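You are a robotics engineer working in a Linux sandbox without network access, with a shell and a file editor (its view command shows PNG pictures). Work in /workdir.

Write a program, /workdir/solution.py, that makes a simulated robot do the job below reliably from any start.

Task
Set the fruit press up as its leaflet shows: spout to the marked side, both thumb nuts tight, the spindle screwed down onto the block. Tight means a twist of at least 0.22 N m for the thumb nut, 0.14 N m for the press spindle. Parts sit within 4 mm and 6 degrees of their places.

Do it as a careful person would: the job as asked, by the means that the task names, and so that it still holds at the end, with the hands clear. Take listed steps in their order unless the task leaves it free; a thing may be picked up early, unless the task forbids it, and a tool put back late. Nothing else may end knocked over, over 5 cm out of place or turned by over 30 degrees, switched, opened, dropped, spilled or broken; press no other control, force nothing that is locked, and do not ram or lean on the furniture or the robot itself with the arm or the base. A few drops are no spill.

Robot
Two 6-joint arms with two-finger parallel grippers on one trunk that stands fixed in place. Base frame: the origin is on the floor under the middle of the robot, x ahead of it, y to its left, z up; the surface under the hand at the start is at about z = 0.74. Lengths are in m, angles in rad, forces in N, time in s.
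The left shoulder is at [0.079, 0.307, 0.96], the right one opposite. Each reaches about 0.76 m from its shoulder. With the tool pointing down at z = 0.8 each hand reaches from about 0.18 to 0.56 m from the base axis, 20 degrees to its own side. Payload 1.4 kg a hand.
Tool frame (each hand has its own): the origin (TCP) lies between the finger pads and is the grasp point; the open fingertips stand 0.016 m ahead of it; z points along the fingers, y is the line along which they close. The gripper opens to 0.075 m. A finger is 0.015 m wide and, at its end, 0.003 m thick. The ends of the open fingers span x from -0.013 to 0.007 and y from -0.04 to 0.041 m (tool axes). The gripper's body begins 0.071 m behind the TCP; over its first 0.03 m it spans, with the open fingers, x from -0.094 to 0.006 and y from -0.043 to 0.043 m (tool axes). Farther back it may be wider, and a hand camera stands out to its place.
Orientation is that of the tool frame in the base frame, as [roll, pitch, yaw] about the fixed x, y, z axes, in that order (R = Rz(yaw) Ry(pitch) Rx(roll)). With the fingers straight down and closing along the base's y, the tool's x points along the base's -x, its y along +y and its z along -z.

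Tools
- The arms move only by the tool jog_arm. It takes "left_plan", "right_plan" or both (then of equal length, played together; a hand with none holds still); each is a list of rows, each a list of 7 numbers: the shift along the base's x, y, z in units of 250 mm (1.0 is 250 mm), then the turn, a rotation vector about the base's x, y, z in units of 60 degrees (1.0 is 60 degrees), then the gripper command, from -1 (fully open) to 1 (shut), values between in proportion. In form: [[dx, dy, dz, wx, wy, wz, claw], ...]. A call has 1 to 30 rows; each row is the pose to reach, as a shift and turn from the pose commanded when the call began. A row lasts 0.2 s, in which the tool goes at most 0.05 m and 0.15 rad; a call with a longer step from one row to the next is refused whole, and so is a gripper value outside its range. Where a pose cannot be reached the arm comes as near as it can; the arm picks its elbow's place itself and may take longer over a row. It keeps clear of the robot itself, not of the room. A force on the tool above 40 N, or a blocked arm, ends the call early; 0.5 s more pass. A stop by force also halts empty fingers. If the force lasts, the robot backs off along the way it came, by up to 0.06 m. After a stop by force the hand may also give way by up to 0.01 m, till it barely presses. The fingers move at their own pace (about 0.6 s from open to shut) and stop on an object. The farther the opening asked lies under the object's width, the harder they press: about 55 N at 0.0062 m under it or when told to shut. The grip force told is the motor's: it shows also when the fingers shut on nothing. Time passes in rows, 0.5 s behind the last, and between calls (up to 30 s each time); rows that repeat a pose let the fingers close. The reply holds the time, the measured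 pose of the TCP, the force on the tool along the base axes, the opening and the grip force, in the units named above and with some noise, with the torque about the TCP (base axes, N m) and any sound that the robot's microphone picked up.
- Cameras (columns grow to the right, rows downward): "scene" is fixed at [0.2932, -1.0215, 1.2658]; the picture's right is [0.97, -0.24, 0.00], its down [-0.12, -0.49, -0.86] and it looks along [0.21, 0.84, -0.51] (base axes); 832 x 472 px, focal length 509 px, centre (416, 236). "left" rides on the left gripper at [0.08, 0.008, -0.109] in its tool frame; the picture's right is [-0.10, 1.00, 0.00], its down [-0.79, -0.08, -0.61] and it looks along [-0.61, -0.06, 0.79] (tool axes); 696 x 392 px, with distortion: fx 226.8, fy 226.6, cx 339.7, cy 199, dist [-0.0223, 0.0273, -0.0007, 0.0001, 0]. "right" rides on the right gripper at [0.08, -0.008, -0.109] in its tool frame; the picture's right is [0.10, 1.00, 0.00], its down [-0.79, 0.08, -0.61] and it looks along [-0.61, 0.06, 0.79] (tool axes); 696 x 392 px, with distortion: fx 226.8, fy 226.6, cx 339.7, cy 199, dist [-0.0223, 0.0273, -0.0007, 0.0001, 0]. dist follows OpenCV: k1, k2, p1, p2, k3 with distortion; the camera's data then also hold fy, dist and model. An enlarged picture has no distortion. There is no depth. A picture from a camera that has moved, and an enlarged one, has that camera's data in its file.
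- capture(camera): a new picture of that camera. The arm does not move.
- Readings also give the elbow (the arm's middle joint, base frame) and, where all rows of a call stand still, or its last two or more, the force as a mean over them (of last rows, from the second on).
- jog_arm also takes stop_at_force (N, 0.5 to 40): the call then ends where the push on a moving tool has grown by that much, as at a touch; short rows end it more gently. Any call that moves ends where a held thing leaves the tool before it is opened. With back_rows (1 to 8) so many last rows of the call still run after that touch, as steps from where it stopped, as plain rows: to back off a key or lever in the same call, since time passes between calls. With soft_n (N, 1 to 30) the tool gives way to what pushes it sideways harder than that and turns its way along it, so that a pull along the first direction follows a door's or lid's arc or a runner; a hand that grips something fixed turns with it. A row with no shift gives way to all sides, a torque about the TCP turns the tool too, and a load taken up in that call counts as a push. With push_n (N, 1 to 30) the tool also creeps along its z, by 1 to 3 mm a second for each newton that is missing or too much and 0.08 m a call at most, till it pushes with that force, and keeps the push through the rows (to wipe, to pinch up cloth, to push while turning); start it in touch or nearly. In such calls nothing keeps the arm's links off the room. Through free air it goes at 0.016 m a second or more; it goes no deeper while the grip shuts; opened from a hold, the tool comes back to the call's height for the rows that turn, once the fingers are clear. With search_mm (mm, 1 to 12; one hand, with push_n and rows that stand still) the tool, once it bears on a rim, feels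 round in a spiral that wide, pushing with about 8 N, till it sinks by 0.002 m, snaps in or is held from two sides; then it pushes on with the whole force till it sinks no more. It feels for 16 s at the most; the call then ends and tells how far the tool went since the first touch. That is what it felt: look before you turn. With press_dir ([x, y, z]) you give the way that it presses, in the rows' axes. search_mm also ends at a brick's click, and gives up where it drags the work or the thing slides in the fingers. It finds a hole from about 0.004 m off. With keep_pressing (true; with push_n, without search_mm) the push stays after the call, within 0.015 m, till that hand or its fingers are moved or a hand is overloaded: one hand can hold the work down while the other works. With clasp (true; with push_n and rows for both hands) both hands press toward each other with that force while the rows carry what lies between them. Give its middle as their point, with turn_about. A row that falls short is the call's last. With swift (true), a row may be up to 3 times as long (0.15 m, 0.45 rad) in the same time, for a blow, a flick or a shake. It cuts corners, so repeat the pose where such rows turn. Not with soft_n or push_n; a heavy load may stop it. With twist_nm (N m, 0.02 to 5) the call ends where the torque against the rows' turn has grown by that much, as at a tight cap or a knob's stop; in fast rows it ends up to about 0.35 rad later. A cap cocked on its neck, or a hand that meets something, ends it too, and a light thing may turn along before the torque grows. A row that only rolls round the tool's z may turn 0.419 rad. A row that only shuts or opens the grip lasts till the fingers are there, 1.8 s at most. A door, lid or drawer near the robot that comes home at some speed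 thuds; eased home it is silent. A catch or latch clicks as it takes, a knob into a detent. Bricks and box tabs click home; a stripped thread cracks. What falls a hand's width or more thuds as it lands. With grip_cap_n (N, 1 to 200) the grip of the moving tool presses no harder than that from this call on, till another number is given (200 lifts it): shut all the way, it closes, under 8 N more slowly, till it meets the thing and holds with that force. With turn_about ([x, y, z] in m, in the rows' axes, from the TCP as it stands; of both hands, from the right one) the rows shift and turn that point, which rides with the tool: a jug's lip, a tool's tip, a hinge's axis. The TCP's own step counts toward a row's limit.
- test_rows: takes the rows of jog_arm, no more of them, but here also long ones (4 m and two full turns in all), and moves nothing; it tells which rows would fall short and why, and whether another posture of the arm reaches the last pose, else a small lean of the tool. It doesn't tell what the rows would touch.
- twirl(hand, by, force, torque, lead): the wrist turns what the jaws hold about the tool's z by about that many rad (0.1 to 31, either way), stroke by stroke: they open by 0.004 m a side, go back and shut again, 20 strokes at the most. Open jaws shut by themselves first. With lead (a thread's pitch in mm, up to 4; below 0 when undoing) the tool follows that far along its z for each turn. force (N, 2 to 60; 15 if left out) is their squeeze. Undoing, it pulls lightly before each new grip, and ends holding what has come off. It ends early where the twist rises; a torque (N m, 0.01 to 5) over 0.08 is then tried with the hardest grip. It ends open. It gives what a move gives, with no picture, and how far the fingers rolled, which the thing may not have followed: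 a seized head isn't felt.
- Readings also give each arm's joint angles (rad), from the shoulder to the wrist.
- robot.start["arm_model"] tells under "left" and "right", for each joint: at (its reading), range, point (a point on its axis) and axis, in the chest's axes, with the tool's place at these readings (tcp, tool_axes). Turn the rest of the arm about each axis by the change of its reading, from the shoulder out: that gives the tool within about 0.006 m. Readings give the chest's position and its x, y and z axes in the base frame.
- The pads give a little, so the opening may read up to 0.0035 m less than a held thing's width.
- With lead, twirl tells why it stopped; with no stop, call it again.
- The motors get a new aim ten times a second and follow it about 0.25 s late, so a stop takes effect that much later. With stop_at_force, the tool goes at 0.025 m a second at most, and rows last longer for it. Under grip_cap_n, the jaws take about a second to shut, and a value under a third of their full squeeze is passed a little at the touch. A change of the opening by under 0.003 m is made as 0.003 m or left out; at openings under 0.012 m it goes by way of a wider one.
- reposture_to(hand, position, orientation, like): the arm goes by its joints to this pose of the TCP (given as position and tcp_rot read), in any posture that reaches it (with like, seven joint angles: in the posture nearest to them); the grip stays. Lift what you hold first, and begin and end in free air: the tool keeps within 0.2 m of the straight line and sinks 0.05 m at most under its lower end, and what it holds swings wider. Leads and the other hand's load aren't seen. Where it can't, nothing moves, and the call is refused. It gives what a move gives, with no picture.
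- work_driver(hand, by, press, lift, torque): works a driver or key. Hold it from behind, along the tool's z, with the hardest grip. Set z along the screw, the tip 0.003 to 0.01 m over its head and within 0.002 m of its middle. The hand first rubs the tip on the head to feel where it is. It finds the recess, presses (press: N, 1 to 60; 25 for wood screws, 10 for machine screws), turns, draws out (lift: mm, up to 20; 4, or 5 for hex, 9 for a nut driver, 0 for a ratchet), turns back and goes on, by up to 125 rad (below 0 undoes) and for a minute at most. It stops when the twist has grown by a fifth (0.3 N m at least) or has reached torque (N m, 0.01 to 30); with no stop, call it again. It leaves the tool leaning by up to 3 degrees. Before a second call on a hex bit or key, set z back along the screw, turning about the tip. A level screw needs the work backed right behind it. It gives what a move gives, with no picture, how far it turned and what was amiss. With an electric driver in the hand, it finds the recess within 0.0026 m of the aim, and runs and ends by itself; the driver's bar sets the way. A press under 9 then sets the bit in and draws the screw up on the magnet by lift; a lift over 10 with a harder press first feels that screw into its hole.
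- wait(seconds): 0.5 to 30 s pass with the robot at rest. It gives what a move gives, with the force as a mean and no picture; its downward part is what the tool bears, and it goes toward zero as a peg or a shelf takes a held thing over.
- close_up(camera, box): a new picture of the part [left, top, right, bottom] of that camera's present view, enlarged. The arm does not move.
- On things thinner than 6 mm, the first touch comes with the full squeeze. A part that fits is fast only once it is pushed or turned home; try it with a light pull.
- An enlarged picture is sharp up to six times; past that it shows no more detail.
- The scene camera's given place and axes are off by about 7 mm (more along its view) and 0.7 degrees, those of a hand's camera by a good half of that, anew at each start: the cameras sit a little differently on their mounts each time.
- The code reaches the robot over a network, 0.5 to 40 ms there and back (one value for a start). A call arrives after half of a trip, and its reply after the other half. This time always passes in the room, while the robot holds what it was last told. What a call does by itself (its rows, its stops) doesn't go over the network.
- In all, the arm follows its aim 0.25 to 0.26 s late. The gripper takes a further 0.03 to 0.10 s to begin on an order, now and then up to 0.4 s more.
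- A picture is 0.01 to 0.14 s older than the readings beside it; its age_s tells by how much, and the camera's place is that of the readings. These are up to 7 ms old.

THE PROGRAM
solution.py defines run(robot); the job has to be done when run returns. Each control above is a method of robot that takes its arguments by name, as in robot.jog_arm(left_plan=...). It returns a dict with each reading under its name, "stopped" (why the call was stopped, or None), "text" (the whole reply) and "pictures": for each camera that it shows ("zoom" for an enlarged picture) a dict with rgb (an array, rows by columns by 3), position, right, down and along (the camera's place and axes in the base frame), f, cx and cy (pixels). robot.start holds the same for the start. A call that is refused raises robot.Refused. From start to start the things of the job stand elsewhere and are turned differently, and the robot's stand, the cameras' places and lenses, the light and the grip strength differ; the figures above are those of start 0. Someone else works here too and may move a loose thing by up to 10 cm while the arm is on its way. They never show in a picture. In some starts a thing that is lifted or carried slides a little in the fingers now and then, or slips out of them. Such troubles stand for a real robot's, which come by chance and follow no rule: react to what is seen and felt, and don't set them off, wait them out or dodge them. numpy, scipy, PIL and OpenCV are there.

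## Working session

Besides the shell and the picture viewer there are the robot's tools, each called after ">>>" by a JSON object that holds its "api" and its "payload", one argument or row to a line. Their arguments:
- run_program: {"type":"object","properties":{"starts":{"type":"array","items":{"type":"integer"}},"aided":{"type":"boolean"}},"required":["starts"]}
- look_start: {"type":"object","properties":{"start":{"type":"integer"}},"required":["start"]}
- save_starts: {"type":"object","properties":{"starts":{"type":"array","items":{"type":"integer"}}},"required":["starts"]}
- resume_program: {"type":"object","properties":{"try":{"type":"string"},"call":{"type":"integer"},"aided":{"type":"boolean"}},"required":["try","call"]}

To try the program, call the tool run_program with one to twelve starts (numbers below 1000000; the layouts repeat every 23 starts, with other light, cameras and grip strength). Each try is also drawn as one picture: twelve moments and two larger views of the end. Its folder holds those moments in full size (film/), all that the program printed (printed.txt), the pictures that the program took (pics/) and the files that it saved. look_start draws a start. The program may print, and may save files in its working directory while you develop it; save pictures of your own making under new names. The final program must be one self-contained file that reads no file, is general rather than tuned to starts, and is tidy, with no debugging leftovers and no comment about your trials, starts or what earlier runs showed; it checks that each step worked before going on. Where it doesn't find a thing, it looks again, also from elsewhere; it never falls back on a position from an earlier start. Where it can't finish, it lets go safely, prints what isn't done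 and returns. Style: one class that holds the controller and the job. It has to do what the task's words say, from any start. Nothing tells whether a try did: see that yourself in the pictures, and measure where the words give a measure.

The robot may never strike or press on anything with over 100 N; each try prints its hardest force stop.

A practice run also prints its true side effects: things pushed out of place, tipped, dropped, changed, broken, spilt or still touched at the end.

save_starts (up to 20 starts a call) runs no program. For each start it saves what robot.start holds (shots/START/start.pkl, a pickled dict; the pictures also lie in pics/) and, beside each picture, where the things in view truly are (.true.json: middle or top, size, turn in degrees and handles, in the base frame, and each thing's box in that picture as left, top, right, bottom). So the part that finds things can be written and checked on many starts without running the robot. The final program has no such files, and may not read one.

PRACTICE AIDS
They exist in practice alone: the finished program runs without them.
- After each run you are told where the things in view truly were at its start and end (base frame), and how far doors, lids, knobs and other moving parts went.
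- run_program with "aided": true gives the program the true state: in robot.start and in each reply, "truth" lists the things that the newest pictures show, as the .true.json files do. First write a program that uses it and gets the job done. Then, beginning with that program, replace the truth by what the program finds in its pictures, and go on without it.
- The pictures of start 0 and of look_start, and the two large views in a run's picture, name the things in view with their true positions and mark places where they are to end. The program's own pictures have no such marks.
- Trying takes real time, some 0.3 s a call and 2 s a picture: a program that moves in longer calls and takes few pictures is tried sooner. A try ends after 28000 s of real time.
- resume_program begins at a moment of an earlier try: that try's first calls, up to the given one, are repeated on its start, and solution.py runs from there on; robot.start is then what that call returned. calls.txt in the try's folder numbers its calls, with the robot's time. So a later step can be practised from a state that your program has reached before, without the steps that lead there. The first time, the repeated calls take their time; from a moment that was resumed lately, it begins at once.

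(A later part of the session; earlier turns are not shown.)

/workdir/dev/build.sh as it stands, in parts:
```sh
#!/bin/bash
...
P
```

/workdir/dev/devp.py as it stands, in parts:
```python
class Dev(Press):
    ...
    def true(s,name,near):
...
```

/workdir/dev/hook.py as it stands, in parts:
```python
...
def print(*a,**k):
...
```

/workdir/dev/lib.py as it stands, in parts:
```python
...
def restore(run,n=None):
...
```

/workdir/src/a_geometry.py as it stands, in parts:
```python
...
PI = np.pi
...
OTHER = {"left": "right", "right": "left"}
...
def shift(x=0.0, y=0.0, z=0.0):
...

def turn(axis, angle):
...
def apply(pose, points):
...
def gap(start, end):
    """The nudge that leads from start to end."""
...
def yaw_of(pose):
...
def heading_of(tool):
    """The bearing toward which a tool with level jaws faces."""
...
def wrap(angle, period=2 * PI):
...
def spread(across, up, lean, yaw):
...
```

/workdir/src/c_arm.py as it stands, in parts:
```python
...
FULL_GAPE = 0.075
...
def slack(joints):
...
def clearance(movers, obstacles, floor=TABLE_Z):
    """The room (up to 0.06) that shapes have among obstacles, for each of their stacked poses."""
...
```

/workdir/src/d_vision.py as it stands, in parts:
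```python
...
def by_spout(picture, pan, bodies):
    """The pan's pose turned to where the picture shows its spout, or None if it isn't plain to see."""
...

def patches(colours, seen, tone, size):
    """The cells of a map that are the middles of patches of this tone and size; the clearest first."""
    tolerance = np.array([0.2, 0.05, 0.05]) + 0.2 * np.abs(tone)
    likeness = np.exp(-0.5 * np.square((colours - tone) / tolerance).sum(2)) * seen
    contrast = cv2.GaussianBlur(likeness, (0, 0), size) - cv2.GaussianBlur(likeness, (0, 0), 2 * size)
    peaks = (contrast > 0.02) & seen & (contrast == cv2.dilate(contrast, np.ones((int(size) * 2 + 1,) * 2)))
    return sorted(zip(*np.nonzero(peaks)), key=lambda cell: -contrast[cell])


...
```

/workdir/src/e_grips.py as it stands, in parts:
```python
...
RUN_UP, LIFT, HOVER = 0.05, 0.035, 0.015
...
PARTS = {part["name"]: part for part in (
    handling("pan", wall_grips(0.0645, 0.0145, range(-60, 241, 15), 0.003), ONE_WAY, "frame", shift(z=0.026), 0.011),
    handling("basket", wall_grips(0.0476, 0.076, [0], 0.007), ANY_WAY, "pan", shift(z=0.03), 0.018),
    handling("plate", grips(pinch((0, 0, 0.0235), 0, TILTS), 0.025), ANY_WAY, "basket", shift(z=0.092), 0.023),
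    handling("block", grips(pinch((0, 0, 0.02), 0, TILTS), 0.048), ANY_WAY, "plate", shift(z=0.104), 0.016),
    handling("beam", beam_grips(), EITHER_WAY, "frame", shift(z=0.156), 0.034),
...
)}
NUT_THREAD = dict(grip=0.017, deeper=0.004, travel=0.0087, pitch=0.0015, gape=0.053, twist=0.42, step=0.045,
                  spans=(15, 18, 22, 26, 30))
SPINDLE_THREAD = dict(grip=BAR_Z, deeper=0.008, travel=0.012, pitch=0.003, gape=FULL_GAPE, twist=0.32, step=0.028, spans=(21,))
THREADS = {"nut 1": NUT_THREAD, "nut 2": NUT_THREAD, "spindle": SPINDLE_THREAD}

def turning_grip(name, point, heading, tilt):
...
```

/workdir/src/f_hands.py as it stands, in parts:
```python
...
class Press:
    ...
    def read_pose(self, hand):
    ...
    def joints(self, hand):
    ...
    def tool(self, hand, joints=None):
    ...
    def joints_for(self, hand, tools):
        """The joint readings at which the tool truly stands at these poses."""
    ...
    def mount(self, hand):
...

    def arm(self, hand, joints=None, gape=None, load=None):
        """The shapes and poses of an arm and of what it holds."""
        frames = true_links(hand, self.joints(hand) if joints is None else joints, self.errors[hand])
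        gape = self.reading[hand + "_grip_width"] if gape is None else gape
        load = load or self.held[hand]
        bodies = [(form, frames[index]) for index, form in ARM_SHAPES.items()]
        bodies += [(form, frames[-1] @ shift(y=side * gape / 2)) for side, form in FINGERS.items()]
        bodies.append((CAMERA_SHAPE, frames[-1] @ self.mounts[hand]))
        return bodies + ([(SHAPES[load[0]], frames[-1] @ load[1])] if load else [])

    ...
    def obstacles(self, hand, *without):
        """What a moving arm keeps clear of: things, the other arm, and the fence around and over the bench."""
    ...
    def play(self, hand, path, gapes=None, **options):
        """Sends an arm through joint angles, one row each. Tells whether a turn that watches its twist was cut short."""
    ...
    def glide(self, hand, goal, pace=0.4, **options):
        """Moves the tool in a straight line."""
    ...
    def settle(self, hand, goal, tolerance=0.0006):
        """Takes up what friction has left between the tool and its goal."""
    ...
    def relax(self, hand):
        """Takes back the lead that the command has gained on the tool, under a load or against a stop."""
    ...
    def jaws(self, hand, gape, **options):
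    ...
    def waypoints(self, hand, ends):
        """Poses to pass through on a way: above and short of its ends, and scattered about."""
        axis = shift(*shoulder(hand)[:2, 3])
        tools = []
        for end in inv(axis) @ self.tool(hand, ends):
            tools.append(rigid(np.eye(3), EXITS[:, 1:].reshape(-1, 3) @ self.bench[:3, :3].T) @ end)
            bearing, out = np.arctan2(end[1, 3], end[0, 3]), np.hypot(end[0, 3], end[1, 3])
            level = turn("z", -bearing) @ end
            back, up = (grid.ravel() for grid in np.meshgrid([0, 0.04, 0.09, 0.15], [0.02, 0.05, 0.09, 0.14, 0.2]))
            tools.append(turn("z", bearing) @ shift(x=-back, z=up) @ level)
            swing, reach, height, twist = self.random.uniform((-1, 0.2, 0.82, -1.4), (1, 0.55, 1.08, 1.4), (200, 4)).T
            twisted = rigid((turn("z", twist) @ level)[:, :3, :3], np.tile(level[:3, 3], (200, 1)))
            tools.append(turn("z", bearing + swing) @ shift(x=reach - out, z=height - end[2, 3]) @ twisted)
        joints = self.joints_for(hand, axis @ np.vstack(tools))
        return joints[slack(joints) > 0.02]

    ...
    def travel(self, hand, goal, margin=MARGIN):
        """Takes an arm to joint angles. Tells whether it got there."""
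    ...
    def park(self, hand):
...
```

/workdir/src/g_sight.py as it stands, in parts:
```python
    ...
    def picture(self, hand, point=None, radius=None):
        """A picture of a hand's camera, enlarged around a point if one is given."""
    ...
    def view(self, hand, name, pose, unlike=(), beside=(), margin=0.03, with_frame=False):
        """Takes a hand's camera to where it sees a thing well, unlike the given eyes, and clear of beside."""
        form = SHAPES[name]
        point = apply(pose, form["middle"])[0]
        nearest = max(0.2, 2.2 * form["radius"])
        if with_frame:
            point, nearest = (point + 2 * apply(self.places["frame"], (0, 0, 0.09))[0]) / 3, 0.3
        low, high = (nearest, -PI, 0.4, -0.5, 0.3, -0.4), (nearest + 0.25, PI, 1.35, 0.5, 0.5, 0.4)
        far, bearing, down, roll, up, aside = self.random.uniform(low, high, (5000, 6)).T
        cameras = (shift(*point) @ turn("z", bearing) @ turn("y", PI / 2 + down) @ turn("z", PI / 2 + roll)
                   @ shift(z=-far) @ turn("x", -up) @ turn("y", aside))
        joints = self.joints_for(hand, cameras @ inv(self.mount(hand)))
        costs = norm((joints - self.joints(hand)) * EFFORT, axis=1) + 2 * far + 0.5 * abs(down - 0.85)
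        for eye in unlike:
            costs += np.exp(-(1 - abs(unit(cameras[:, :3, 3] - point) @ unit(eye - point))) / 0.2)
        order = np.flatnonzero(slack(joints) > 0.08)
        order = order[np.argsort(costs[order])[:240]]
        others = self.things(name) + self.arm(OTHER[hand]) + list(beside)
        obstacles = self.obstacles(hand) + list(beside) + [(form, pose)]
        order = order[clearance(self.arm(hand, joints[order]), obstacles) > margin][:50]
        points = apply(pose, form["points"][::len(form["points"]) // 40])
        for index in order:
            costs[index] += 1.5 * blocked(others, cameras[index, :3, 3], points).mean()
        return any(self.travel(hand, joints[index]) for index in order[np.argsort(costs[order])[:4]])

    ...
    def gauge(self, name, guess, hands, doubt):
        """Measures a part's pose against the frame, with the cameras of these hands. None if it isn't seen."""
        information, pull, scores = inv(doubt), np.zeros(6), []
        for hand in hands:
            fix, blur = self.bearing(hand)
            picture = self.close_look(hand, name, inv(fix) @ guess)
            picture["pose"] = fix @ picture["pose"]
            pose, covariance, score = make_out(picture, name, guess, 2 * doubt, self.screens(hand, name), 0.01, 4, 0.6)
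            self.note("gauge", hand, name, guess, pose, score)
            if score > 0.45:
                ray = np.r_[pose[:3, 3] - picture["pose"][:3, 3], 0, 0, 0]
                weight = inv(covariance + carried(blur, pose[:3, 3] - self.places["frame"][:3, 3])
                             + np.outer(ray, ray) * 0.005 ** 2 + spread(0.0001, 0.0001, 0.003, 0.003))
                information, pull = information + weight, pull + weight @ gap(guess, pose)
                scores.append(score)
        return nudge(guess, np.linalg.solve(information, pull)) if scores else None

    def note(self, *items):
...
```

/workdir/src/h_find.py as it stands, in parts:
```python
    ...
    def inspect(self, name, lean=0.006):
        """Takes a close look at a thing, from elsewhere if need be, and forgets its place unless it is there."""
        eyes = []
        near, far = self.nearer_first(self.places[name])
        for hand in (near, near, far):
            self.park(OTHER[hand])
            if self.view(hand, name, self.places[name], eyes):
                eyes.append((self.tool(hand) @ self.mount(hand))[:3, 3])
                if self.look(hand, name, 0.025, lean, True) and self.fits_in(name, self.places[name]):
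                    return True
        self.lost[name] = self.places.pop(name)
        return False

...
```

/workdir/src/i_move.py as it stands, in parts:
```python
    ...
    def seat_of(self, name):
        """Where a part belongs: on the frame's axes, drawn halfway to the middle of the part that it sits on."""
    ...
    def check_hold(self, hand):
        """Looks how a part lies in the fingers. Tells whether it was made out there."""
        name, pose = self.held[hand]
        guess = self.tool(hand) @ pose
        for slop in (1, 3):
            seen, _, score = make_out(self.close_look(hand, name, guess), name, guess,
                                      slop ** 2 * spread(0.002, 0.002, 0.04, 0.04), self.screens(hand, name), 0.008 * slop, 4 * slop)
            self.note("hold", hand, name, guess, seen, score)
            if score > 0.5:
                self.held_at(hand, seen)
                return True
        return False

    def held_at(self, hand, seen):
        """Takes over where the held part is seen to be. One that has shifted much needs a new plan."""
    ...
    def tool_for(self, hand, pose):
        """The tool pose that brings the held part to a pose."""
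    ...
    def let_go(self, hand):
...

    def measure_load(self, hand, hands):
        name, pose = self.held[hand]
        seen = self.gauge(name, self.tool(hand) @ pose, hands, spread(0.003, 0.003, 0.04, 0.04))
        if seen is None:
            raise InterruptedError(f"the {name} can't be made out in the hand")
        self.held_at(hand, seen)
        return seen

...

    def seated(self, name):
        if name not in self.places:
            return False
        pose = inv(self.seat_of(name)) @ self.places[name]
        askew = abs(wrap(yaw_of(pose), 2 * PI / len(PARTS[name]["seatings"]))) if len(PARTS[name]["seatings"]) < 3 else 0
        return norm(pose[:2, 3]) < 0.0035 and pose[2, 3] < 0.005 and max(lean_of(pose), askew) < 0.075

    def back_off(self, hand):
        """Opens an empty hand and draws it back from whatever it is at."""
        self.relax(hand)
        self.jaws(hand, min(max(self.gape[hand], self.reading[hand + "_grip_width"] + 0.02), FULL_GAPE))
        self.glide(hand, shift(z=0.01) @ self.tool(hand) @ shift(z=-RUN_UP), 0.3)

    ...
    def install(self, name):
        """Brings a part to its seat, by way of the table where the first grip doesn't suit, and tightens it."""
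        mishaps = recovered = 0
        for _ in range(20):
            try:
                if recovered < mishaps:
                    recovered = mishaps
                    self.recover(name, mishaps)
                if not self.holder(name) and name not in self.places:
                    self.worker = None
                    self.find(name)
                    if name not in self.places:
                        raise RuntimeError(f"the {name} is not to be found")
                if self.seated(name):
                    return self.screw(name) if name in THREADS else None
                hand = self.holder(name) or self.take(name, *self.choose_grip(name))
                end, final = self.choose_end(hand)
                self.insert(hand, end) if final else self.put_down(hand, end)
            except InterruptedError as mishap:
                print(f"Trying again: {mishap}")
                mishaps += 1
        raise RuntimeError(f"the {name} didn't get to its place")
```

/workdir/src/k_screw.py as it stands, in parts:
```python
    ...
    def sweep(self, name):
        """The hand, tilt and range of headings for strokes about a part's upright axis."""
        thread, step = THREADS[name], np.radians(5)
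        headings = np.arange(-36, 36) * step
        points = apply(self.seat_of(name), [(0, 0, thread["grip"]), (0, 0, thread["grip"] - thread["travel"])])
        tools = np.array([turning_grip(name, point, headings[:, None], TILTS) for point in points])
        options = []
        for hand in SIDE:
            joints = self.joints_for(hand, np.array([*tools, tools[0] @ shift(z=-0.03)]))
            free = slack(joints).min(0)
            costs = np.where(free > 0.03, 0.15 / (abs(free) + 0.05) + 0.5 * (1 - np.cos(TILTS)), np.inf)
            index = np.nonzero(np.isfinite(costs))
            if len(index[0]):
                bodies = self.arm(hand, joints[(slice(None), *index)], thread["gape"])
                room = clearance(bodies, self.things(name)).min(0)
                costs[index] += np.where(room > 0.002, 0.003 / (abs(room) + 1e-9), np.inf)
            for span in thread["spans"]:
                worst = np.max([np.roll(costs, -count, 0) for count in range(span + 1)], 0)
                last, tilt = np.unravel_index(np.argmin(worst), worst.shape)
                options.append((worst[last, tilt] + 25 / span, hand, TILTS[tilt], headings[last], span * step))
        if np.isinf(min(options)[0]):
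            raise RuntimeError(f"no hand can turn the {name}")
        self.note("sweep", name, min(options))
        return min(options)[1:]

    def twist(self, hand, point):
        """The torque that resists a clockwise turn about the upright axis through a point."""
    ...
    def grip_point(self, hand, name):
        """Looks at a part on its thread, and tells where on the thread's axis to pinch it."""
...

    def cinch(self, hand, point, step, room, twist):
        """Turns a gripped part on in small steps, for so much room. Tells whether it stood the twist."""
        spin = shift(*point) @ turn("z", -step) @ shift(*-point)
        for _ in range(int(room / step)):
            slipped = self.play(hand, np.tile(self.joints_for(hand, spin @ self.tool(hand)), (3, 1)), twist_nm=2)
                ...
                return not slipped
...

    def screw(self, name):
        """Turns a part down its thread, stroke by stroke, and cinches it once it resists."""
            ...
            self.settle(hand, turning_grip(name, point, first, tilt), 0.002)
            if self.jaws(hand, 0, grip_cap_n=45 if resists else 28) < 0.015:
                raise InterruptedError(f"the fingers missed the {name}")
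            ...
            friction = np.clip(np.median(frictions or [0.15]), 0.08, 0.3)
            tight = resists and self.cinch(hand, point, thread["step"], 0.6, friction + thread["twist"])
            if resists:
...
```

View /tmp/a.png

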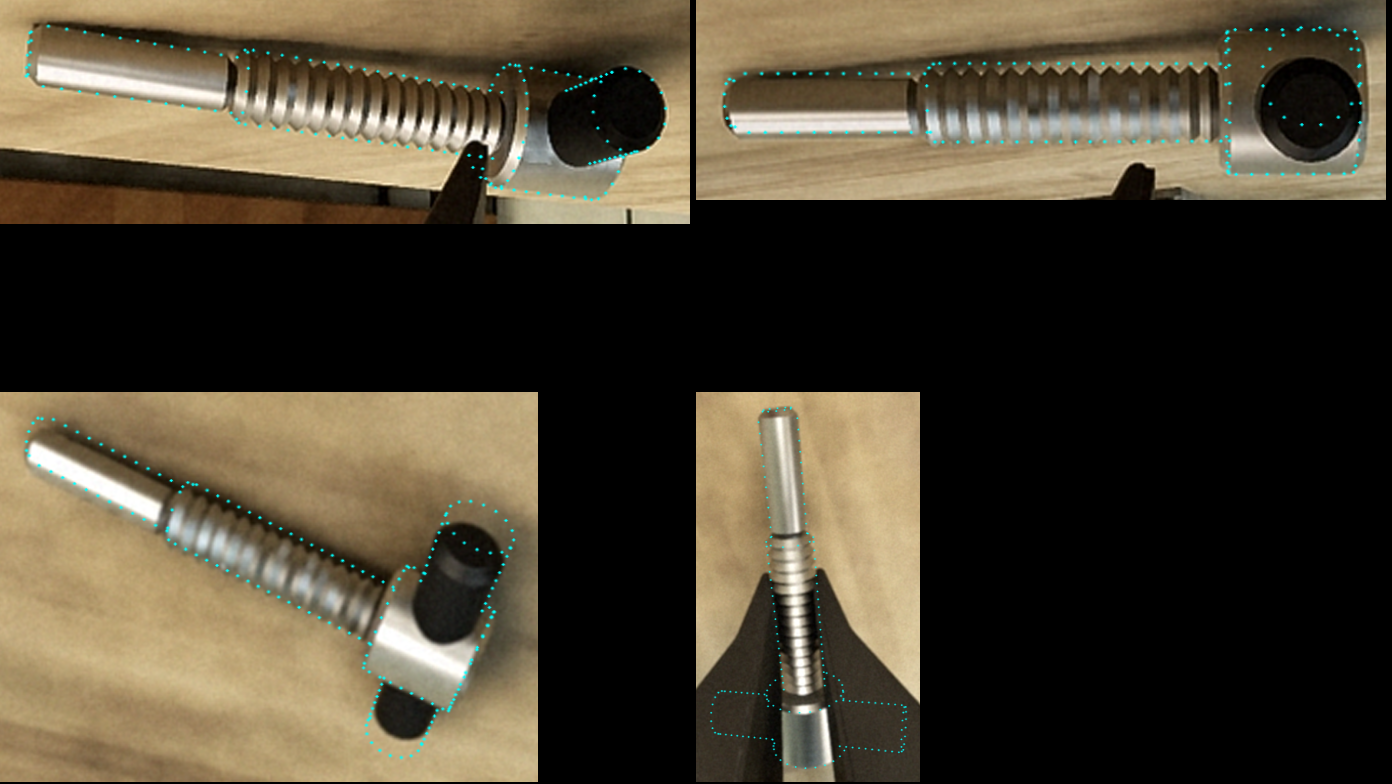

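```bash
cd /workdir; cp -r src /tmp/src_bak2; python - <<'P'
def sub(f,a,b,n=1):
    s=open(f).read(); assert s.count(a)>=1,(f,a); open(f,'w').write(s.replace(a,b) if n==0 else s.replace(a,b,n))
# thresholds
sub('src/d_vision.py','''def patches(''','''def convincing(name, score):
    """Whether a match shows that the part is there. The spindle's shiny thread never matches as well."""
    return score > (0.44 if name == "spindle" else 0.5)


def patches(''')
sub('src/g_sight.py','''        if score > 0.5:
            self.places[name] = pose
        return score > 0.5 and not (wholly and name == "pan" and by_spout(picture, pose, bodies) is None)
''','''        if not convincing(name, score):
            return False
        self.places[name] = pose
        return not (wholly and name == "pan" and by_spout(picture, pose, bodies) is None)
''')
sub('src/h_find.py','''                    if score > 0.5:
                        unseen''','''                    if convincing(name, score):
                        unseen''')
sub('src/i_move.py','''            if score > 0.5:
                self.held_at''','''            if convincing(name, score):
                self.held_at''')
# eyes
sub('src/f_hands.py','''    def arm(self, hand''','''    def camera(self, hand):
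        return self.tool(hand) @ self.mount(hand)

    def arm(self, hand''')
for f in('g_sight','h_find'):
    s=open(f'src/{f}.py').read()
    s=s.replace('(self.tool(hand) @ self.mount(hand))[:3, 3]','self.camera(hand)[:3, 3]').replace('self.tool(hand) @ self.mount(hand)','self.camera(hand)')
    open(f'src/{f}.py','w').write(s)
sub('src/g_sight.py','''        order = order[clearance(self.arm(hand, joints[order]), obstacles) > margin][:50]
''','''        arms = self.arm(hand, joints[order])
        apart = clearance(arms, self.arm(OTHER[hand]) + list(beside), 0) > 0.05
        order = order[apart & (clearance(arms, self.obstacles(hand) + [(form, pose)]) > margin)][:50]
''')
sub('src/g_sight.py','''        obstacles = self.obstacles(hand) + list(beside) + [(form, pose)]
''','')
sub('src/g_sight.py','costs += np.exp(-(1 - abs','costs += 1.5 * np.exp(-(1 - abs')
sub('src/g_sight.py','np.outer(ray, ray) * 0.005 ** 2 + spread(0.0001, 0.0001, 0.003, 0.003)','np.outer(ray, ray) * 0.012 ** 2 + spread(0.0003, 0.0003, 0.003, 0.003)')
sub('src/f_hands.py','return joints[slack(joints) > 0.02]','return joints[slack(joints) > 0.08]')
s=open('src/i_move.py').read()
a=s.index('    def measure_load'); b=s.index('    def seated')
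s=s[:a]+'''    def watchers(self, hand, name, pose, eyes, beside=()):
        """Yields the working hand, and the other one both where it last looked from and at a new side."""
        watcher = OTHER[hand]
        yield from [hand, watcher] if eyes else [hand]
        if self.view(watcher, name, pose, [self.camera(hand)[:3, 3]] + eyes[-1:], beside, with_frame=True):
            eyes.append(self.camera(watcher)[:3, 3])
            yield watcher

    def line_up(self, hand, goal, eyes, beside):
        """Brings the held part to a pose at the frame, under the eyes of both cameras."""
        name = self.held[hand][0]
        for _ in range(4):
            first = not eyes
            seen = self.gauge(name, self.tool(hand) @ self.held[hand][1], self.watchers(hand, name, goal, eyes, beside),
                              spread(0.003, 0.003, 0.04, 0.04))
            if seen is None:
                raise InterruptedError(f"the {name} can't be made out in the hand")
            self.held_at(hand, seen)
            miss = gap(seen, goal)
            self.note("miss", name, miss)
            if norm(miss[:2]) > 0.001 or abs(miss[2]) > 0.003 or norm(miss[3:]) > 0.02:
                self.settle(hand, self.tool_for(hand, goal), 0.0005)
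            if norm(miss[:2]) < 0.002 and abs(miss[2]) < 0.005 and not first:
                return

    def lower(self, hand, seat, start):
        """Lowers the held part from a height into its seat, and tries round about if it catches. Tells whether it sank."""
        def height():
            return (inv(seat) @ self.tool(hand) @ self.held[hand][1])[2, 3]

        def lead():
            return self.read_pose(hand)[2, 3] - self.aims[hand][2, 3]

        free = lead()
        for attempt, radius in enumerate([0, *np.linspace(0.0018, 0.003, 7)]):
            aim = seat @ shift(radius * np.cos(2.4 * attempt), radius * np.sin(2.4 * attempt))
            if attempt:
                start = height() + 0.003
                self.relax(hand)
                self.settle(hand, self.tool_for(hand, shift(z=start) @ aim), 0.001)
            for level in np.r_[start - 0.003, start - 0.006, np.arange(start - 0.009, 0, -0.007), -0.003, -0.003, -0.003]:
                self.glide(hand, self.tool_for(hand, shift(z=max(level, -0.003)) @ aim), 0.15)
                self.note("miss", self.held[hand][0], gap(self.tool(hand) @ self.held[hand][1], seat))
                if lead() > free + 0.01 and height() > level + 0.0035:
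                    break
            if height() < 0.0035:
                return True
            self.note("caught", height(), lead() - free)
        return False

    def insert(self, hand, seat):
        """Lines the held part up over its seat, lowers it in, lets go and checks where it sits."""
        name = self.held[hand][0]
        depth, eyes = PARTS[name]["depth"], []
        above = self.joints_for(hand, self.tool_for(hand, shift(z=depth + HOVER) @ seat))
        path = self.arm(hand, above)[:6] + self.arm(hand, self.joints_for(hand, self.tool_for(hand, seat)))[:6]
        if not self.travel(hand, above):
            raise InterruptedError(f"no way to the seat of the {name}")
        self.check_hold(hand)
        self.line_up(hand, shift(z=depth + 0.004) @ seat, eyes, path)
        if not self.lower(hand, seat, depth + 0.004):
            self.relax(hand)
            self.settle(hand, self.tool_for(hand, shift(z=depth + HOVER) @ seat), 0.002)
            raise InterruptedError(f"the {name} doesn't go in")
        if name.startswith("nut"):
            self.line_up(hand, seat, eyes, path)
        self.let_go(hand)
        seen = self.gauge(name, self.places[name], self.watchers(hand, name, seat, eyes), spread(0.003, 0.003, 0.03, 0.04))
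        self.note("seated", name, seen, seat)
        if seen is None:
            raise InterruptedError(f"the {name} is not in its seat")
        self.places[name] = seen

'''+s[b:]
open('src/i_move.py','w').write(s)
sub('src/i_move.py','''                if self.seated(name):
                    return self.screw(name) if name in THREADS else None
''','''                if self.seated(name):
                    return self.screw(name) if name in THREADS else self.square(name)
''')
sub('src/i_move.py','''    def back_off(''','''    def square(self, name):
        """Takes a seated part to be level and at its seat's height, which is surer than any picture."""
        pose = self.places[name]
        self.places[name] = shift(*pose[:2, 3], self.seat_of(name)[2, 3]) @ turn("z", yaw_of(pose))

    def back_off(''')
sub('src/k_screw.py','np.where(room > 0.002, 0.003 / (abs(room) + 1e-9), np.inf)','np.where(room > 0, 0.003 / (abs(room) + 0.001), np.inf)')
s=open('src/k_screw.py').read()
a=s.index('    def cinch'); b=s.index('    def screw')
s=s[:a]+'''    def cinch(self, hand, point, thread, friction):
        """Turns a gripped part on in small steps. It is tight once it stands the twist or its shape forces the jaws apart."""
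        spin, narrowest = shift(*point) @ turn("z", -thread["step"]) @ shift(*-point), FULL_GAPE
        for _ in range(thread["steps"]):
            if self.play(hand, np.tile(self.joints_for(hand, spin @ self.tool(hand)), (3, 1)), twist_nm=2):
                break
            width = self.reading[hand + "_grip_width"]
            narrowest = min(narrowest, width)
            self.note("cinch", self.twist(hand, point), heading_of(self.tool(hand)), width)
            if self.twist(hand, point) > friction + thread["twist"] or width > narrowest + 0.0012:
                return True
        return False

'''+s[b:]
s=s.replace('self.cinch(hand, point, thread["step"], 0.6, friction + thread["twist"])','self.cinch(hand, point, thread, friction)').replace('grip_cap_n=45 if resists','grip_cap_n=200 if resists')
open('src/k_screw.py','w').write(s)
sub('src/e_grips.py','''twist=0.42, step=0.045,
                  spans''','''twist=0.42,
                  step=0.055, steps=23, spans''')
sub('src/e_grips.py','twist=0.32, step=0.028, spans=(21,))','''twist=0.32,
                      step=0.028, steps=18, spans=(21,))''')
P
cat > dev/e12.py <<'P'
_wd=Dev.withdraw
def _w(s):
    for name in ('spindle','nut 2','nut 1'):
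        try:
            if name not in s.places or not s.seated(name): continue
            th=THREADS[name]; hand,tilt,last,span=s.sweep(name); s.park(OTHER[hand]); s.gape[hand]=th['gape']
            point=apply(s.places[name],(0,0,th['grip']))[0]; h=last+.1
            if name=='spindle': h+=(yaw_of(s.places[name])-h)%(PI/2)
            s.travel(hand,s.joints_for(hand,turning_grip(name,point,h,tilt)@shift(z=-.03)))
            s.glide(hand,turning_grip(name,s.grip_point(hand,name),h,tilt),.3); point=s.grip_point(hand,name)
            s.settle(hand,turning_grip(name,point,h,tilt),.002)
            Y=lambda: np.degrees(yaw_of(s.true(name,s.places[name])))
            y0=Y(); s.jaws(hand,0,grip_cap_n=200); out=[]; spin=shift(*point)@turn('z',th['step']*.7)@shift(*-point)
            for k in range(26):
                s.play(hand,np.tile(s.joints_for(hand,spin@s.tool(hand)),(3,1)),twist_nm=2)
                d=np.degrees(wrap(np.radians(Y()-y0))); out.append(f'{-s.twist(hand,point):.2f}@{d:.0f}')
                if d>(6 if name=='spindle' else 24): break
            print('LOOSEN',name,*out); s.jaws(hand,th['gape']); s.glide(hand,s.tool(hand)@shift(z=-.05),.3)
        except Exception as e: print('LOOSEN fail',e)
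    _wd(s)
Dev.withdraw=_w
P
dev/build.sh devp e10 e12; sed -n '/def view/,/def find_fingers/p' src/g_sight.py | tail -14; cd dev; cat > s4.py <<'P'
from lib import *
P,L=restore('018_start17'); print(P.sweep('nut 1')); P.square('beam'); print(P.sweep('nut 1'))
P.travel=lambda h,j:(print(h,j.round(2)) or True)
t=time.time(); print(list(P.watchers('right','nut 1',P.places['nut 1'],[np.array([.3,.1,1.1])])),time.time()-t)
P
python s4.py
```

```text
1843 lines
        for eye in unlike:
            costs += 1.5 * np.exp(-(1 - abs(unit(cameras[:, :3, 3] - point) @ unit(eye - point))) / 0.2)
        order = np.flatnonzero(slack(joints) > 0.08)
        order = order[np.argsort(costs[order])[:240]]
        others = self.things(name) + self.arm(OTHER[hand]) + list(beside)
        arms = self.arm(hand, joints[order])
        apart = clearance(arms, self.arm(OTHER[hand]) + list(beside), 0) > 0.05
        order = order[apart & (clearance(arms, self.obstacles(hand) + [(form, pose)]) > margin)][:50]
        points = apply(pose, form["points"][::len(form["points"]) // 40])
        for index in order:
            costs[index] += 1.5 * blocked(others, cameras[index, :3, 3], points).mean()
        return any(self.travel(hand, joints[index]) for index in order[np.argsort(costs[order])[:4]])

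    def find_fingers(self, hand):
('left', np.float64(0.8726646259971648), np.float64(-1.5707963267948966), np.float64(1.9198621771937625))
('left', np.float64(0.8726646259971648), np.float64(-1.48352986419518), np.float64(1.9198621771937625))
left [-0.11  0.47  1.38  0.79  0.92  1.35]
['right', 'left', 'left'] 0.24921393394470215
```

>>> {"api": "run_program", "payload": {
  "starts": [17,1,2,4,7,10,11,13,14,15,16,18],
  "aided": true
}}

```text
start 17: the program ran to its end; ended at 1609 s after 1126 calls; force stops 0; side effects: none; picture: runs/019_start17/film.png
truly, at the start (base frame, m): juice pan middle [0.466, 0.184, 0.751], turned -69.0 degrees; slatted press basket middle [0.492, -0.249, 0.782], turned 173.0 degrees; pressing plate middle [0.359, 0.359, 0.754], turned -123.0 degrees; packing block middle [0.611, 0.34, 0.756], turned -110.0 degrees; cross beam middle [0.648, -0.385, 0.751], turned -99.0 degrees; thumb nut middle [0.424, -0.381, 0.793], turned -115.0 degrees; thumb nut middle [0.403, -0.426, 0.793], turned -115.0 degrees; press spindle middle [0.565, -0.443, 0.748], turned -33.0 degrees; spindle rest middle [0.401, -0.431, 0.761], turned -115.0 degrees; press frame middle [0.545, -0.05, 0.833], turned -90.0 degrees
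truly, at the end (base frame, m): juice pan middle [0.531, -0.051, 0.777], turned -90.0 degrees; slatted press basket middle [0.547, -0.05, 0.812], turned -179.0 degrees; pressing plate middle [0.548, -0.05, 0.846], turned -111.0 degrees; packing block middle [0.549, -0.051, 0.86], turned -142.0 degrees; cross beam middle [0.546, -0.051, 0.907], turned 90.0 degrees; thumb nut middle [0.545, 0.038, 0.929], turned -15.0 degrees; thumb nut middle [0.545, -0.138, 0.929], turned -40.0 degrees; press spindle middle [0.546, -0.051, 0.925], turned 94.0 degrees; spindle rest middle [0.401, -0.431, 0.761], turned -115.0 degrees
Trying again: stopped in row 6 (left hand): the held thing left the tool; the commanded pose is now the measured one
The press is set up.
real 2325 sim 1609.0 calls 1126 in calls 2128

start 1: the program ran to its end; ended at 1755 s after 1196 calls; force stops 0; side effects: none; picture: runs/019_start1/film.png
truly, at the start (base frame, m): juice pan middle [0.594, 0.182, 0.751], turned -115.0 degrees; slatted press basket middle [0.315, -0.275, 0.782], turned -157.0 degrees; pressing plate middle [0.391, 0.279, 0.754], turned -104.0 degrees; packing block middle [0.257, 0.062, 0.756], turned 93.0 degrees; cross beam middle [0.659, -0.235, 0.751], turned -84.0 degrees; thumb nut middle [0.331, -0.389, 0.793], turned -74.0 degrees; thumb nut middle [0.345, -0.437, 0.793], turned -74.0 degrees; press spindle middle [0.467, -0.442, 0.748], turned 36.0 degrees; press frame middle [0.495, -0.1, 0.833], turned -90.0 degrees; spindle rest middle [0.346, -0.442, 0.761], turned -74.0 degrees
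truly, at the end (base frame, m): juice pan middle [0.48, -0.101, 0.777], turned -90.0 degrees; slatted press basket middle [0.497, -0.101, 0.812], turned -109.0 degrees; pressing plate middle [0.497, -0.101, 0.846], turned 168.0 degrees; packing block middle [0.498, -0.101, 0.86], turned -27.0 degrees; cross beam middle [0.494, -0.099, 0.907], turned 90.0 degrees; thumb nut middle [0.495, -0.188, 0.929], turned 133.0 degrees; thumb nut middle [0.495, -0.012, 0.929], turned 144.0 degrees; press spindle middle [0.494, -0.099, 0.925], turned 98.0 degrees; spindle rest middle [0.346, -0.442, 0.761], turned -74.0 degrees; press frame middle [0.495, -0.1, 0.833], turned -90.0 degrees
Trying again: stopped in row 4 (left hand): the arm was blocked; the commanded pose is now the measured one
Trying again: the fingers missed the beam
Trying again: stopped in row 6 (right hand): the held thing left the tool; the commanded pose is now the measured one
Trying again: stopped in row 6 (left hand): the held thing left the tool; the commanded pose is now the measured one
Trying again: stopped in row 6 (right hand): the held thing left the tool; the commanded pose is now the measured one
Trying again: stopped in row 6 (right hand): the held thing left the tool; the commanded pose is now the measured one
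The press is set up.
real 2467 sim 1754.8 calls 1196 in calls 2229

start 2: the program ran to its end; ended at 1576 s after 1095 calls; force stops 0; side effects: none; picture: runs/019_start2/film.png
truly, at the start (base frame, m): juice pan middle [0.582, 0.252, 0.751], turned 44.0 degrees; slatted press basket middle [0.541, -0.216, 0.782], turned 11.0 degrees; pressing plate middle [0.505, 0.474, 0.754], turned -31.0 degrees; packing block middle [0.344, 0.115, 0.756], turned 156.0 degrees; cross beam middle [0.309, -0.531, 0.751], turned -163.0 degrees; thumb nut middle [0.362, -0.27, 0.793], turned -83.0 degrees; thumb nut middle [0.368, -0.319, 0.793], turned -83.0 degrees; press spindle middle [0.493, -0.414, 0.748], turned 34.0 degrees; spindle rest middle [0.369, -0.324, 0.761], turned -83.0 degrees; press frame middle [0.495, 0.0, 0.833], turned -90.0 degrees
truly, at the end (base frame, m): juice pan middle [0.481, -0.001, 0.777], turned -90.0 degrees; slatted press basket middle [0.497, -0.001, 0.812], turned -2.0 degrees; pressing plate middle [0.497, -0.002, 0.846], turned -78.0 degrees; packing block middle [0.498, -0.002, 0.86], turned 119.0 degrees; cross beam middle [0.496, 0.0, 0.907], turned -90.0 degrees; thumb nut middle [0.495, 0.088, 0.929], turned 68.0 degrees; thumb nut middle [0.495, -0.088, 0.929], turned 91.0 degrees; press spindle middle [0.496, 0.0, 0.925], turned 96.0 degrees; spindle rest middle [0.369, -0.324, 0.761], turned -83.0 degrees
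The press is set up.
real 2229 sim 1576.3 calls 1095 in calls 2022

start 4: the program ran to its end; ended at 1573 s after 1082 calls; force stops 0; side effects: none; picture: runs/019_start4/film.png
truly, at the start (base frame, m): juice pan middle [0.544, 0.128, 0.751], turned -102.0 degrees; slatted press basket middle [0.403, -0.308, 0.782], turned -73.0 degrees; pressing plate middle [0.465, 0.358, 0.754], turned 38.0 degrees; packing block middle [0.389, 0.068, 0.756], turned 151.0 degrees; cross beam middle [0.621, -0.428, 0.751], turned 65.0 degrees; thumb nut middle [0.488, -0.434, 0.793], turned -87.0 degrees; thumb nut middle [0.49, -0.484, 0.793], turned -87.0 degrees; press spindle middle [0.344, -0.46, 0.748], turned 156.0 degrees; press frame middle [0.495, -0.1, 0.833], turned -90.0 degrees; spindle rest middle [0.49, -0.489, 0.761], turned -87.0 degrees
truly, at the end (base frame, m): juice pan middle [0.48, -0.101, 0.777], turned -90.0 degrees; slatted press basket middle [0.496, -0.1, 0.812], turned 36.0 degrees; pressing plate middle [0.497, -0.1, 0.846], turned 39.0 degrees; packing block middle [0.497, -0.1, 0.86], turned 150.0 degrees; cross beam middle [0.494, -0.101, 0.907], turned 90.0 degrees; thumb nut middle [0.495, -0.188, 0.929], turned 90.0 degrees; thumb nut middle [0.495, -0.012, 0.929], turned 85.0 degrees; press spindle middle [0.494, -0.101, 0.925], turned 86.0 degrees; spindle rest middle [0.49, -0.489, 0.761], turned -87.0 degrees; press frame middle [0.495, -0.1, 0.833], turned -90.0 degrees
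Trying again: stopped in row 4 (right hand): the held thing left the tool; the commanded pose is now the measured one
The press is set up.
real 2285 sim 1573.2 calls 1082 in calls 2083

start 7: the program ran to its end; ended at 1690 s after 1171 calls; force stops 0; side effects: none; picture: runs/019_start7/film.png
truly, at the start (base frame, m): juice pan middle [0.347, 0.274, 0.751], turned -144.0 degrees; slatted press basket middle [0.636, -0.26, 0.782], turned -4.0 degrees; pressing plate middle [0.654, 0.144, 0.754], turned 164.0 degrees; packing block middle [0.548, 0.255, 0.756], turned -6.0 degrees; cross beam middle [0.314, -0.312, 0.751], turned 67.0 degrees; thumb nut middle [0.436, -0.406, 0.793], turned -99.0 degrees; thumb nut middle [0.428, -0.455, 0.793], turned -99.0 degrees; press spindle middle [0.495, -0.304, 0.748], turned -4.0 degrees; press frame middle [0.495, -0.05, 0.833], turned -90.0 degrees; spindle rest middle [0.427, -0.46, 0.761], turned -99.0 degrees
truly, at the end (base frame, m): juice pan middle [0.481, -0.05, 0.777], turned -90.0 degrees; slatted press basket middle [0.497, -0.048, 0.812], turned -18.0 degrees; pressing plate middle [0.497, -0.049, 0.846], turned 143.0 degrees; packing block middle [0.497, -0.05, 0.86], turned -46.0 degrees; cross beam middle [0.496, -0.05, 0.907], turned 90.0 degrees; thumb nut middle [0.495, -0.138, 0.929], turned 95.0 degrees; thumb nut middle [0.495, 0.038, 0.929], turned 107.0 degrees; press spindle middle [0.496, -0.05, 0.925], turned 91.0 degrees; spindle rest middle [0.427, -0.46, 0.761], turned -99.0 degrees
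Trying again: stopped in row 1 (left hand): the held thing left the tool; the commanded pose is now the measured one
The press is set up.
real 2363 sim 1689.5 calls 1171 in calls 2132

start 10: the program ran to its end; ended at 1770 s after 1182 calls; force stops 0; side effects: none; picture: runs/019_start10/film.png
truly, at the start (base frame, m): juice pan middle [0.541, 0.076, 0.751], turned 2.0 degrees; slatted press basket middle [0.276, -0.263, 0.782], turned 148.0 degrees; pressing plate middle [0.474, 0.251, 0.754], turned 99.0 degrees; packing block middle [0.378, 0.053, 0.756], turned 78.0 degrees; cross beam middle [0.582, -0.466, 0.751], turned -112.0 degrees; thumb nut middle [0.412, -0.455, 0.793], turned -105.0 degrees; thumb nut middle [0.399, -0.503, 0.793], turned -105.0 degrees; press spindle middle [0.372, -0.601, 0.748], turned 82.0 degrees; press frame middle [0.495, -0.15, 0.833], turned -90.0 degrees; spindle rest middle [0.398, -0.508, 0.761], turned -105.0 degrees
truly, at the end (base frame, m): juice pan middle [0.479, -0.15, 0.777], turned -89.0 degrees; slatted press basket middle [0.495, -0.151, 0.812], turned 8.0 degrees; pressing plate middle [0.497, -0.149, 0.846], turned 108.0 degrees; packing block middle [0.497, -0.15, 0.86], turned 73.0 degrees; cross beam middle [0.495, -0.15, 0.907], turned -90.0 degrees; thumb nut middle [0.495, -0.238, 0.929], turned 14.0 degrees; thumb nut middle [0.495, -0.062, 0.929], turned 4.0 degrees; press spindle middle [0.495, -0.15, 0.925], turned 75.0 degrees; spindle rest middle [0.411, -0.492, 0.761], turned -103.0 degrees; press frame middle [0.495, -0.15, 0.833], turned -90.0 degrees
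The press is set up.
real 2483 sim 1770.0 calls 1182 in calls 2272

start 11: the program ran to its end; ended at 1610 s after 1116 calls; force stops 0; side effects: none; picture: runs/019_start11/film.png
truly, at the start (base frame, m): juice pan middle [0.382, 0.234, 0.751], turned -95.0 degrees; slatted press basket middle [0.541, -0.252, 0.782], turned -94.0 degrees; pressing plate middle [0.392, 0.401, 0.754], turned -109.0 degrees; packing block middle [0.586, 0.307, 0.756], turned -178.0 degrees; cross beam middle [0.337, -0.287, 0.751], turned 107.0 degrees; thumb nut middle [0.427, -0.337, 0.793], turned -88.0 degrees; thumb nut middle [0.428, -0.387, 0.793], turned -88.0 degrees; press spindle middle [0.537, -0.377, 0.748], turned 107.0 degrees; press frame middle [0.495, 0.0, 0.833], turned -90.0 degrees; spindle rest middle [0.429, -0.392, 0.761], turned -88.0 degrees
truly, at the end (base frame, m): juice pan middle [0.48, -0.001, 0.777], turned -90.0 degrees; slatted press basket middle [0.496, 0.0, 0.812], turned -45.0 degrees; pressing plate middle [0.497, 0.0, 0.846], turned 142.0 degrees; packing block middle [0.498, 0.0, 0.86], turned 144.0 degrees; cross beam middle [0.495, 0.0, 0.907], turned 90.0 degrees; thumb nut middle [0.495, 0.088, 0.929], turned 111.0 degrees; thumb nut middle [0.495, -0.088, 0.929], turned 95.0 degrees; press spindle middle [0.495, 0.0, 0.925], turned 77.0 degrees; spindle rest middle [0.429, -0.392, 0.761], turned -88.0 degrees
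Trying again: the pan is not where it was
The press is set up.
real 2361 sim 1610.4 calls 1116 in calls 2157

start 13: the program ran to its end; ended at 495 s after 420 calls; force stops 0; side effects: none; picture: runs/019_start13/film.png
truly, at the start (base frame, m): juice pan middle [0.457, 0.167, 0.751], turned -82.0 degrees; slatted press basket middle [0.616, -0.316, 0.782], turned -14.0 degrees; pressing plate middle [0.453, 0.353, 0.754], turned 28.0 degrees; packing block middle [0.674, 0.124, 0.756], turned -26.0 degrees; cross beam middle [0.618, -0.533, 0.751], turned -87.0 degrees; thumb nut middle [0.374, -0.3, 0.793], turned -71.0 degrees; thumb nut middle [0.391, -0.347, 0.793], turned -71.0 degrees; press spindle middle [0.506, -0.329, 0.748], turned 82.0 degrees; spindle rest middle [0.392, -0.352, 0.761], turned -71.0 degrees; press frame middle [0.495, -0.1, 0.833], turned -90.0 degrees
truly, at the end (base frame, m): juice pan middle [0.481, -0.1, 0.777], turned -89.0 degrees; slatted press basket middle [0.498, -0.1, 0.812], turned 7.0 degrees; pressing plate middle [0.498, -0.101, 0.846], turned 28.0 degrees; packing block middle [0.498, -0.102, 0.86], turned -19.0 degrees; cross beam middle [0.618, -0.533, 0.751], turned -87.0 degrees; thumb nut middle [0.374, -0.3, 0.793], turned -71.0 degrees; thumb nut middle [0.391, -0.347, 0.793], turned -71.0 degrees; press spindle middle [0.49, -0.332, 0.749], turned 87.0 degrees; spindle rest middle [0.392, -0.352, 0.761], turned -71.0 degrees
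Trying again: the block is not where it was
Giving up: no hand can reach the beam. Not done: beam, nut 1, nut 2, spindle.
real 738 sim 494.5 calls 420 in calls 583

start 14: the program ran to its end; ended at 1616 s after 1160 calls; force stops 0; side effects: none; picture: runs/019_start14/film.png
truly, at the start (base frame, m): juice pan middle [0.48, 0.215, 0.751], turned 20.0 degrees; slatted press basket middle [0.246, -0.236, 0.782], turned -101.0 degrees; pressing plate middle [0.401, 0.387, 0.754], turned -93.0 degrees; packing block middle [0.669, 0.071, 0.756], turned 76.0 degrees; cross beam middle [0.578, -0.302, 0.751], turned 115.0 degrees; thumb nut middle [0.378, -0.355, 0.793], turned -84.0 degrees; thumb nut middle [0.383, -0.404, 0.793], turned -84.0 degrees; press spindle middle [0.587, -0.495, 0.748], turned 163.0 degrees; press frame middle [0.495, -0.05, 0.833], turned -90.0 degrees; spindle rest middle [0.384, -0.409, 0.761], turned -84.0 degrees
truly, at the end (base frame, m): juice pan middle [0.479, -0.051, 0.777], turned -90.0 degrees; slatted press basket middle [0.496, -0.051, 0.812], turned 110.0 degrees; pressing plate middle [0.495, -0.052, 0.846], turned 155.0 degrees; packing block middle [0.495, -0.052, 0.86], turned 74.0 degrees; cross beam middle [0.495, -0.05, 0.907], turned -89.0 degrees; thumb nut middle [0.495, 0.038, 0.929], turned 135.0 degrees; thumb nut middle [0.495, -0.138, 0.929], turned 91.0 degrees; press spindle middle [0.495, -0.05, 0.925], turned 116.0 degrees; spindle rest middle [0.384, -0.409, 0.761], turned -84.0 degrees
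The press is set up.
real 2402 sim 1615.8 calls 1160 in calls 2175

start 15: the program ran to its end; ended at 457 s after 383 calls; force stops 0; side effects: none; picture: runs/019_start15/film.png
truly, at the start (base frame, m): juice pan middle [0.502, 0.141, 0.751], turned 3.0 degrees; slatted press basket middle [0.287, -0.231, 0.782], turned -172.0 degrees; pressing plate middle [0.349, 0.236, 0.754], turned -162.0 degrees; packing block middle [0.633, 0.206, 0.756], turned 161.0 degrees; cross beam middle [0.657, -0.474, 0.751], turned -92.0 degrees; thumb nut middle [0.371, -0.401, 0.793], turned -63.0 degrees; thumb nut middle [0.394, -0.446, 0.793], turned -63.0 degrees; press spindle middle [0.519, -0.539, 0.748], turned 147.0 degrees; spindle rest middle [0.396, -0.45, 0.761], turned -63.0 degrees; press frame middle [0.495, -0.1, 0.833], turned -90.0 degrees
truly, at the end (base frame, m): juice pan middle [0.48, -0.101, 0.777], turned -90.0 degrees; slatted press basket middle [0.496, -0.101, 0.812], turned -97.0 degrees; pressing plate middle [0.498, -0.102, 0.846], turned 134.0 degrees; packing block middle [0.497, -0.102, 0.86], turned 154.0 degrees; cross beam middle [0.674, -0.476, 0.751], turned -97.0 degrees; thumb nut middle [0.371, -0.401, 0.793], turned -63.0 degrees; thumb nut middle [0.394, -0.446, 0.793], turned -63.0 degrees; press spindle middle [0.519, -0.539, 0.748], turned 147.0 degrees; spindle rest middle [0.396, -0.45, 0.761], turned -63.0 degrees; press frame middle [0.495, -0.1, 0.833], turned -90.0 degrees
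Trying again: the fingers missed the beam
Giving up: no hand can reach the beam. Not done: beam, nut 1, nut 2, spindle.
real 676 sim 457.2 calls 383 in calls 534

start 16: the program ran to its end; ended at 1596 s after 1109 calls; force stops 0; side effects: none; picture: runs/019_start16/film.png
truly, at the start (base frame, m): juice pan middle [0.425, 0.205, 0.751], turned -89.0 degrees; slatted press basket middle [0.495, -0.198, 0.782], turned -85.0 degrees; pressing plate middle [0.282, 0.375, 0.754], turned -29.0 degrees; packing block middle [0.511, 0.434, 0.756], turned 114.0 degrees; cross beam middle [0.642, -0.358, 0.751], turned -4.0 degrees; thumb nut middle [0.365, -0.279, 0.793], turned -108.0 degrees; thumb nut middle [0.349, -0.327, 0.793], turned -108.0 degrees; press spindle middle [0.604, -0.18, 0.748], turned -180.0 degrees; spindle rest middle [0.348, -0.331, 0.761], turned -108.0 degrees; press frame middle [0.495, 0.0, 0.833], turned -90.0 degrees
truly, at the end (base frame, m): juice pan middle [0.481, 0.001, 0.777], turned -90.0 degrees; slatted press basket middle [0.496, 0.002, 0.812], turned -80.0 degrees; pressing plate middle [0.498, 0.001, 0.846], turned -144.0 degrees; packing block middle [0.498, 0.001, 0.86], turned 8.0 degrees; cross beam middle [0.496, 0.0, 0.907], turned 90.0 degrees; thumb nut middle [0.495, 0.088, 0.929], turned 4.0 degrees; thumb nut middle [0.495, -0.088, 0.929], turned 5.0 degrees; press spindle middle [0.496, 0.0, 0.925], turned 93.0 degrees; spindle rest middle [0.348, -0.331, 0.761], turned -108.0 degrees
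The press is set up.
real 2294 sim 1595.8 calls 1109 in calls 2084

start 18: the program ran to its end; ended at 1856 s after 1408 calls; force stops 0; side effects: none; picture: runs/019_start18/film.png
truly, at the start (base frame, m): juice pan middle [0.56, 0.172, 0.751], turned -179.0 degrees; slatted press basket middle [0.431, -0.258, 0.782], turned -102.0 degrees; pressing plate middle [0.414, 0.285, 0.754], turned -76.0 degrees; packing block middle [0.544, 0.298, 0.756], turned -90.0 degrees; cross beam middle [0.644, -0.367, 0.751], turned 170.0 degrees; thumb nut middle [0.435, -0.36, 0.793], turned -84.0 degrees; thumb nut middle [0.44, -0.41, 0.793], turned -84.0 degrees; press spindle middle [0.404, -0.559, 0.748], turned -120.0 degrees; spindle rest middle [0.44, -0.415, 0.761], turned -84.0 degrees; press frame middle [0.495, -0.05, 0.833], turned -90.0 degrees
truly, at the end (base frame, m): juice pan middle [0.48, -0.051, 0.777], turned -90.0 degrees; slatted press basket middle [0.496, -0.05, 0.812], turned -113.0 degrees; pressing plate middle [0.496, -0.05, 0.846], turned -62.0 degrees; packing block middle [0.497, -0.05, 0.86], turned -118.0 degrees; cross beam middle [0.495, -0.049, 0.907], turned -90.0 degrees; thumb nut middle [0.495, 0.038, 0.929], turned 108.0 degrees; thumb nut middle [0.495, -0.138, 0.929], turned 79.0 degrees; press spindle middle [0.495, -0.049, 0.925], turned 69.0 degrees; spindle rest middle [0.44, -0.415, 0.761], turned -84.0 degrees
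The press is set up.
real 2716 sim 1855.7 calls 1408 in calls 2454
```

```bash
cd /workdir/runs; grep -h LOOSEN 019_start{17,1,2,4,7}/dev.txt | cut -c1-250; for s in 10 11 14 16 18; do grep -h "LOOSEN spindle" 019_start$s/dev.txt | cut -c1-200; done; cd ../dev; cat moved.py
```

```text
LOOSEN spindle 0.22@0 0.29@1 0.20@2 0.31@3 0.22@4 0.29@6
LOOSEN nut 2 0.35@0 0.58@1 0.55@2 0.49@5 0.42@7 0.63@9 0.26@12 0.36@14 0.27@17 0.13@19 0.20@22 0.13@24
LOOSEN spindle 0.18@0 0.29@1 0.28@2 0.26@4 0.26@5 0.14@6
LOOSEN spindle 0.23@0 0.27@2 0.28@2 0.27@4 0.31@5 0.27@6
LOOSEN nut 2 0.29@0 0.68@1 0.60@3 0.51@5 0.35@8 0.37@10 0.33@12 0.26@15 0.24@17 0.22@20 0.12@22 0.15@25
LOOSEN spindle 0.27@0 0.24@1 0.21@2 0.30@3 0.26@5 0.26@6
LOOSEN spindle 0.19@0 0.26@1 0.24@2 0.28@4 0.27@4 0.29@5 0.27@7
LOOSEN spindle -0.71@0 -0.47@0 -0.47@0 -0.21@0 -0.09@0 0.01@0 0.08@0 0.17@0 0.22@0 0.18@0 0.16@0 0.20@0 0.20@0 0.21@0 0.28@0 0.29@1 0.28@1 0.28@2 0.25@4 0.28@5 0.25@5 0.24@6
LOOSEN spindle 0.27@0 0.30@1 0.29@2 0.29@3 0.19@4 0.26@5 0.26@6
LOOSEN spindle 0.24@0 0.19@1 0.28@2 0.28@3 0.31@5 0.29@6
LOOSEN spindle -0.44@0 -0.33@0 -0.15@0 0.05@0 0.19@0 0.23@1 0.26@2 0.28@3 0.32@4 0.26@5 0.25@7
import pickle,numpy as np,sys
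for r in sys.argv[1:]:
    L=pickle.load(open(f'../runs/{r}/log.pkl','rb')); last={}; t=0; held=set(); pos={}
    for l in L:
        x=l['r']; t=x.get('time_s',t)
        if 'left_position' in x: pos[l['n']]=(x['left_position'],x['right_position'])
        if l['extra']: held|={v[0].split()[0] for v in l['extra']['held'].values() if v}
        for th in x.get('truth') or []:
            n=th['name']
            if l['name']!='close_up' or 'nut' in n or 'pot' in n or any(h in n for h in held if not(h=='spindle' and 'rest' in n)): continue
            c=np.array(th['centre'])
            if n in last and abs(c-last[n][2]).max()>.004:
                d=[(k,round(min(np.linalg.norm(np.array(p)-last[n][2]) for p in v),2)) for k,v in pos.items() if last[n][0]-2<=k<=l['n']]
                print(r,n,last[n][:2],'->',l['n'],t,(c-last[n][2]).round(3),'dist',[(k,float(x)) for k,x in d][:14])
            last[n]=(l['n'],t,c)
```

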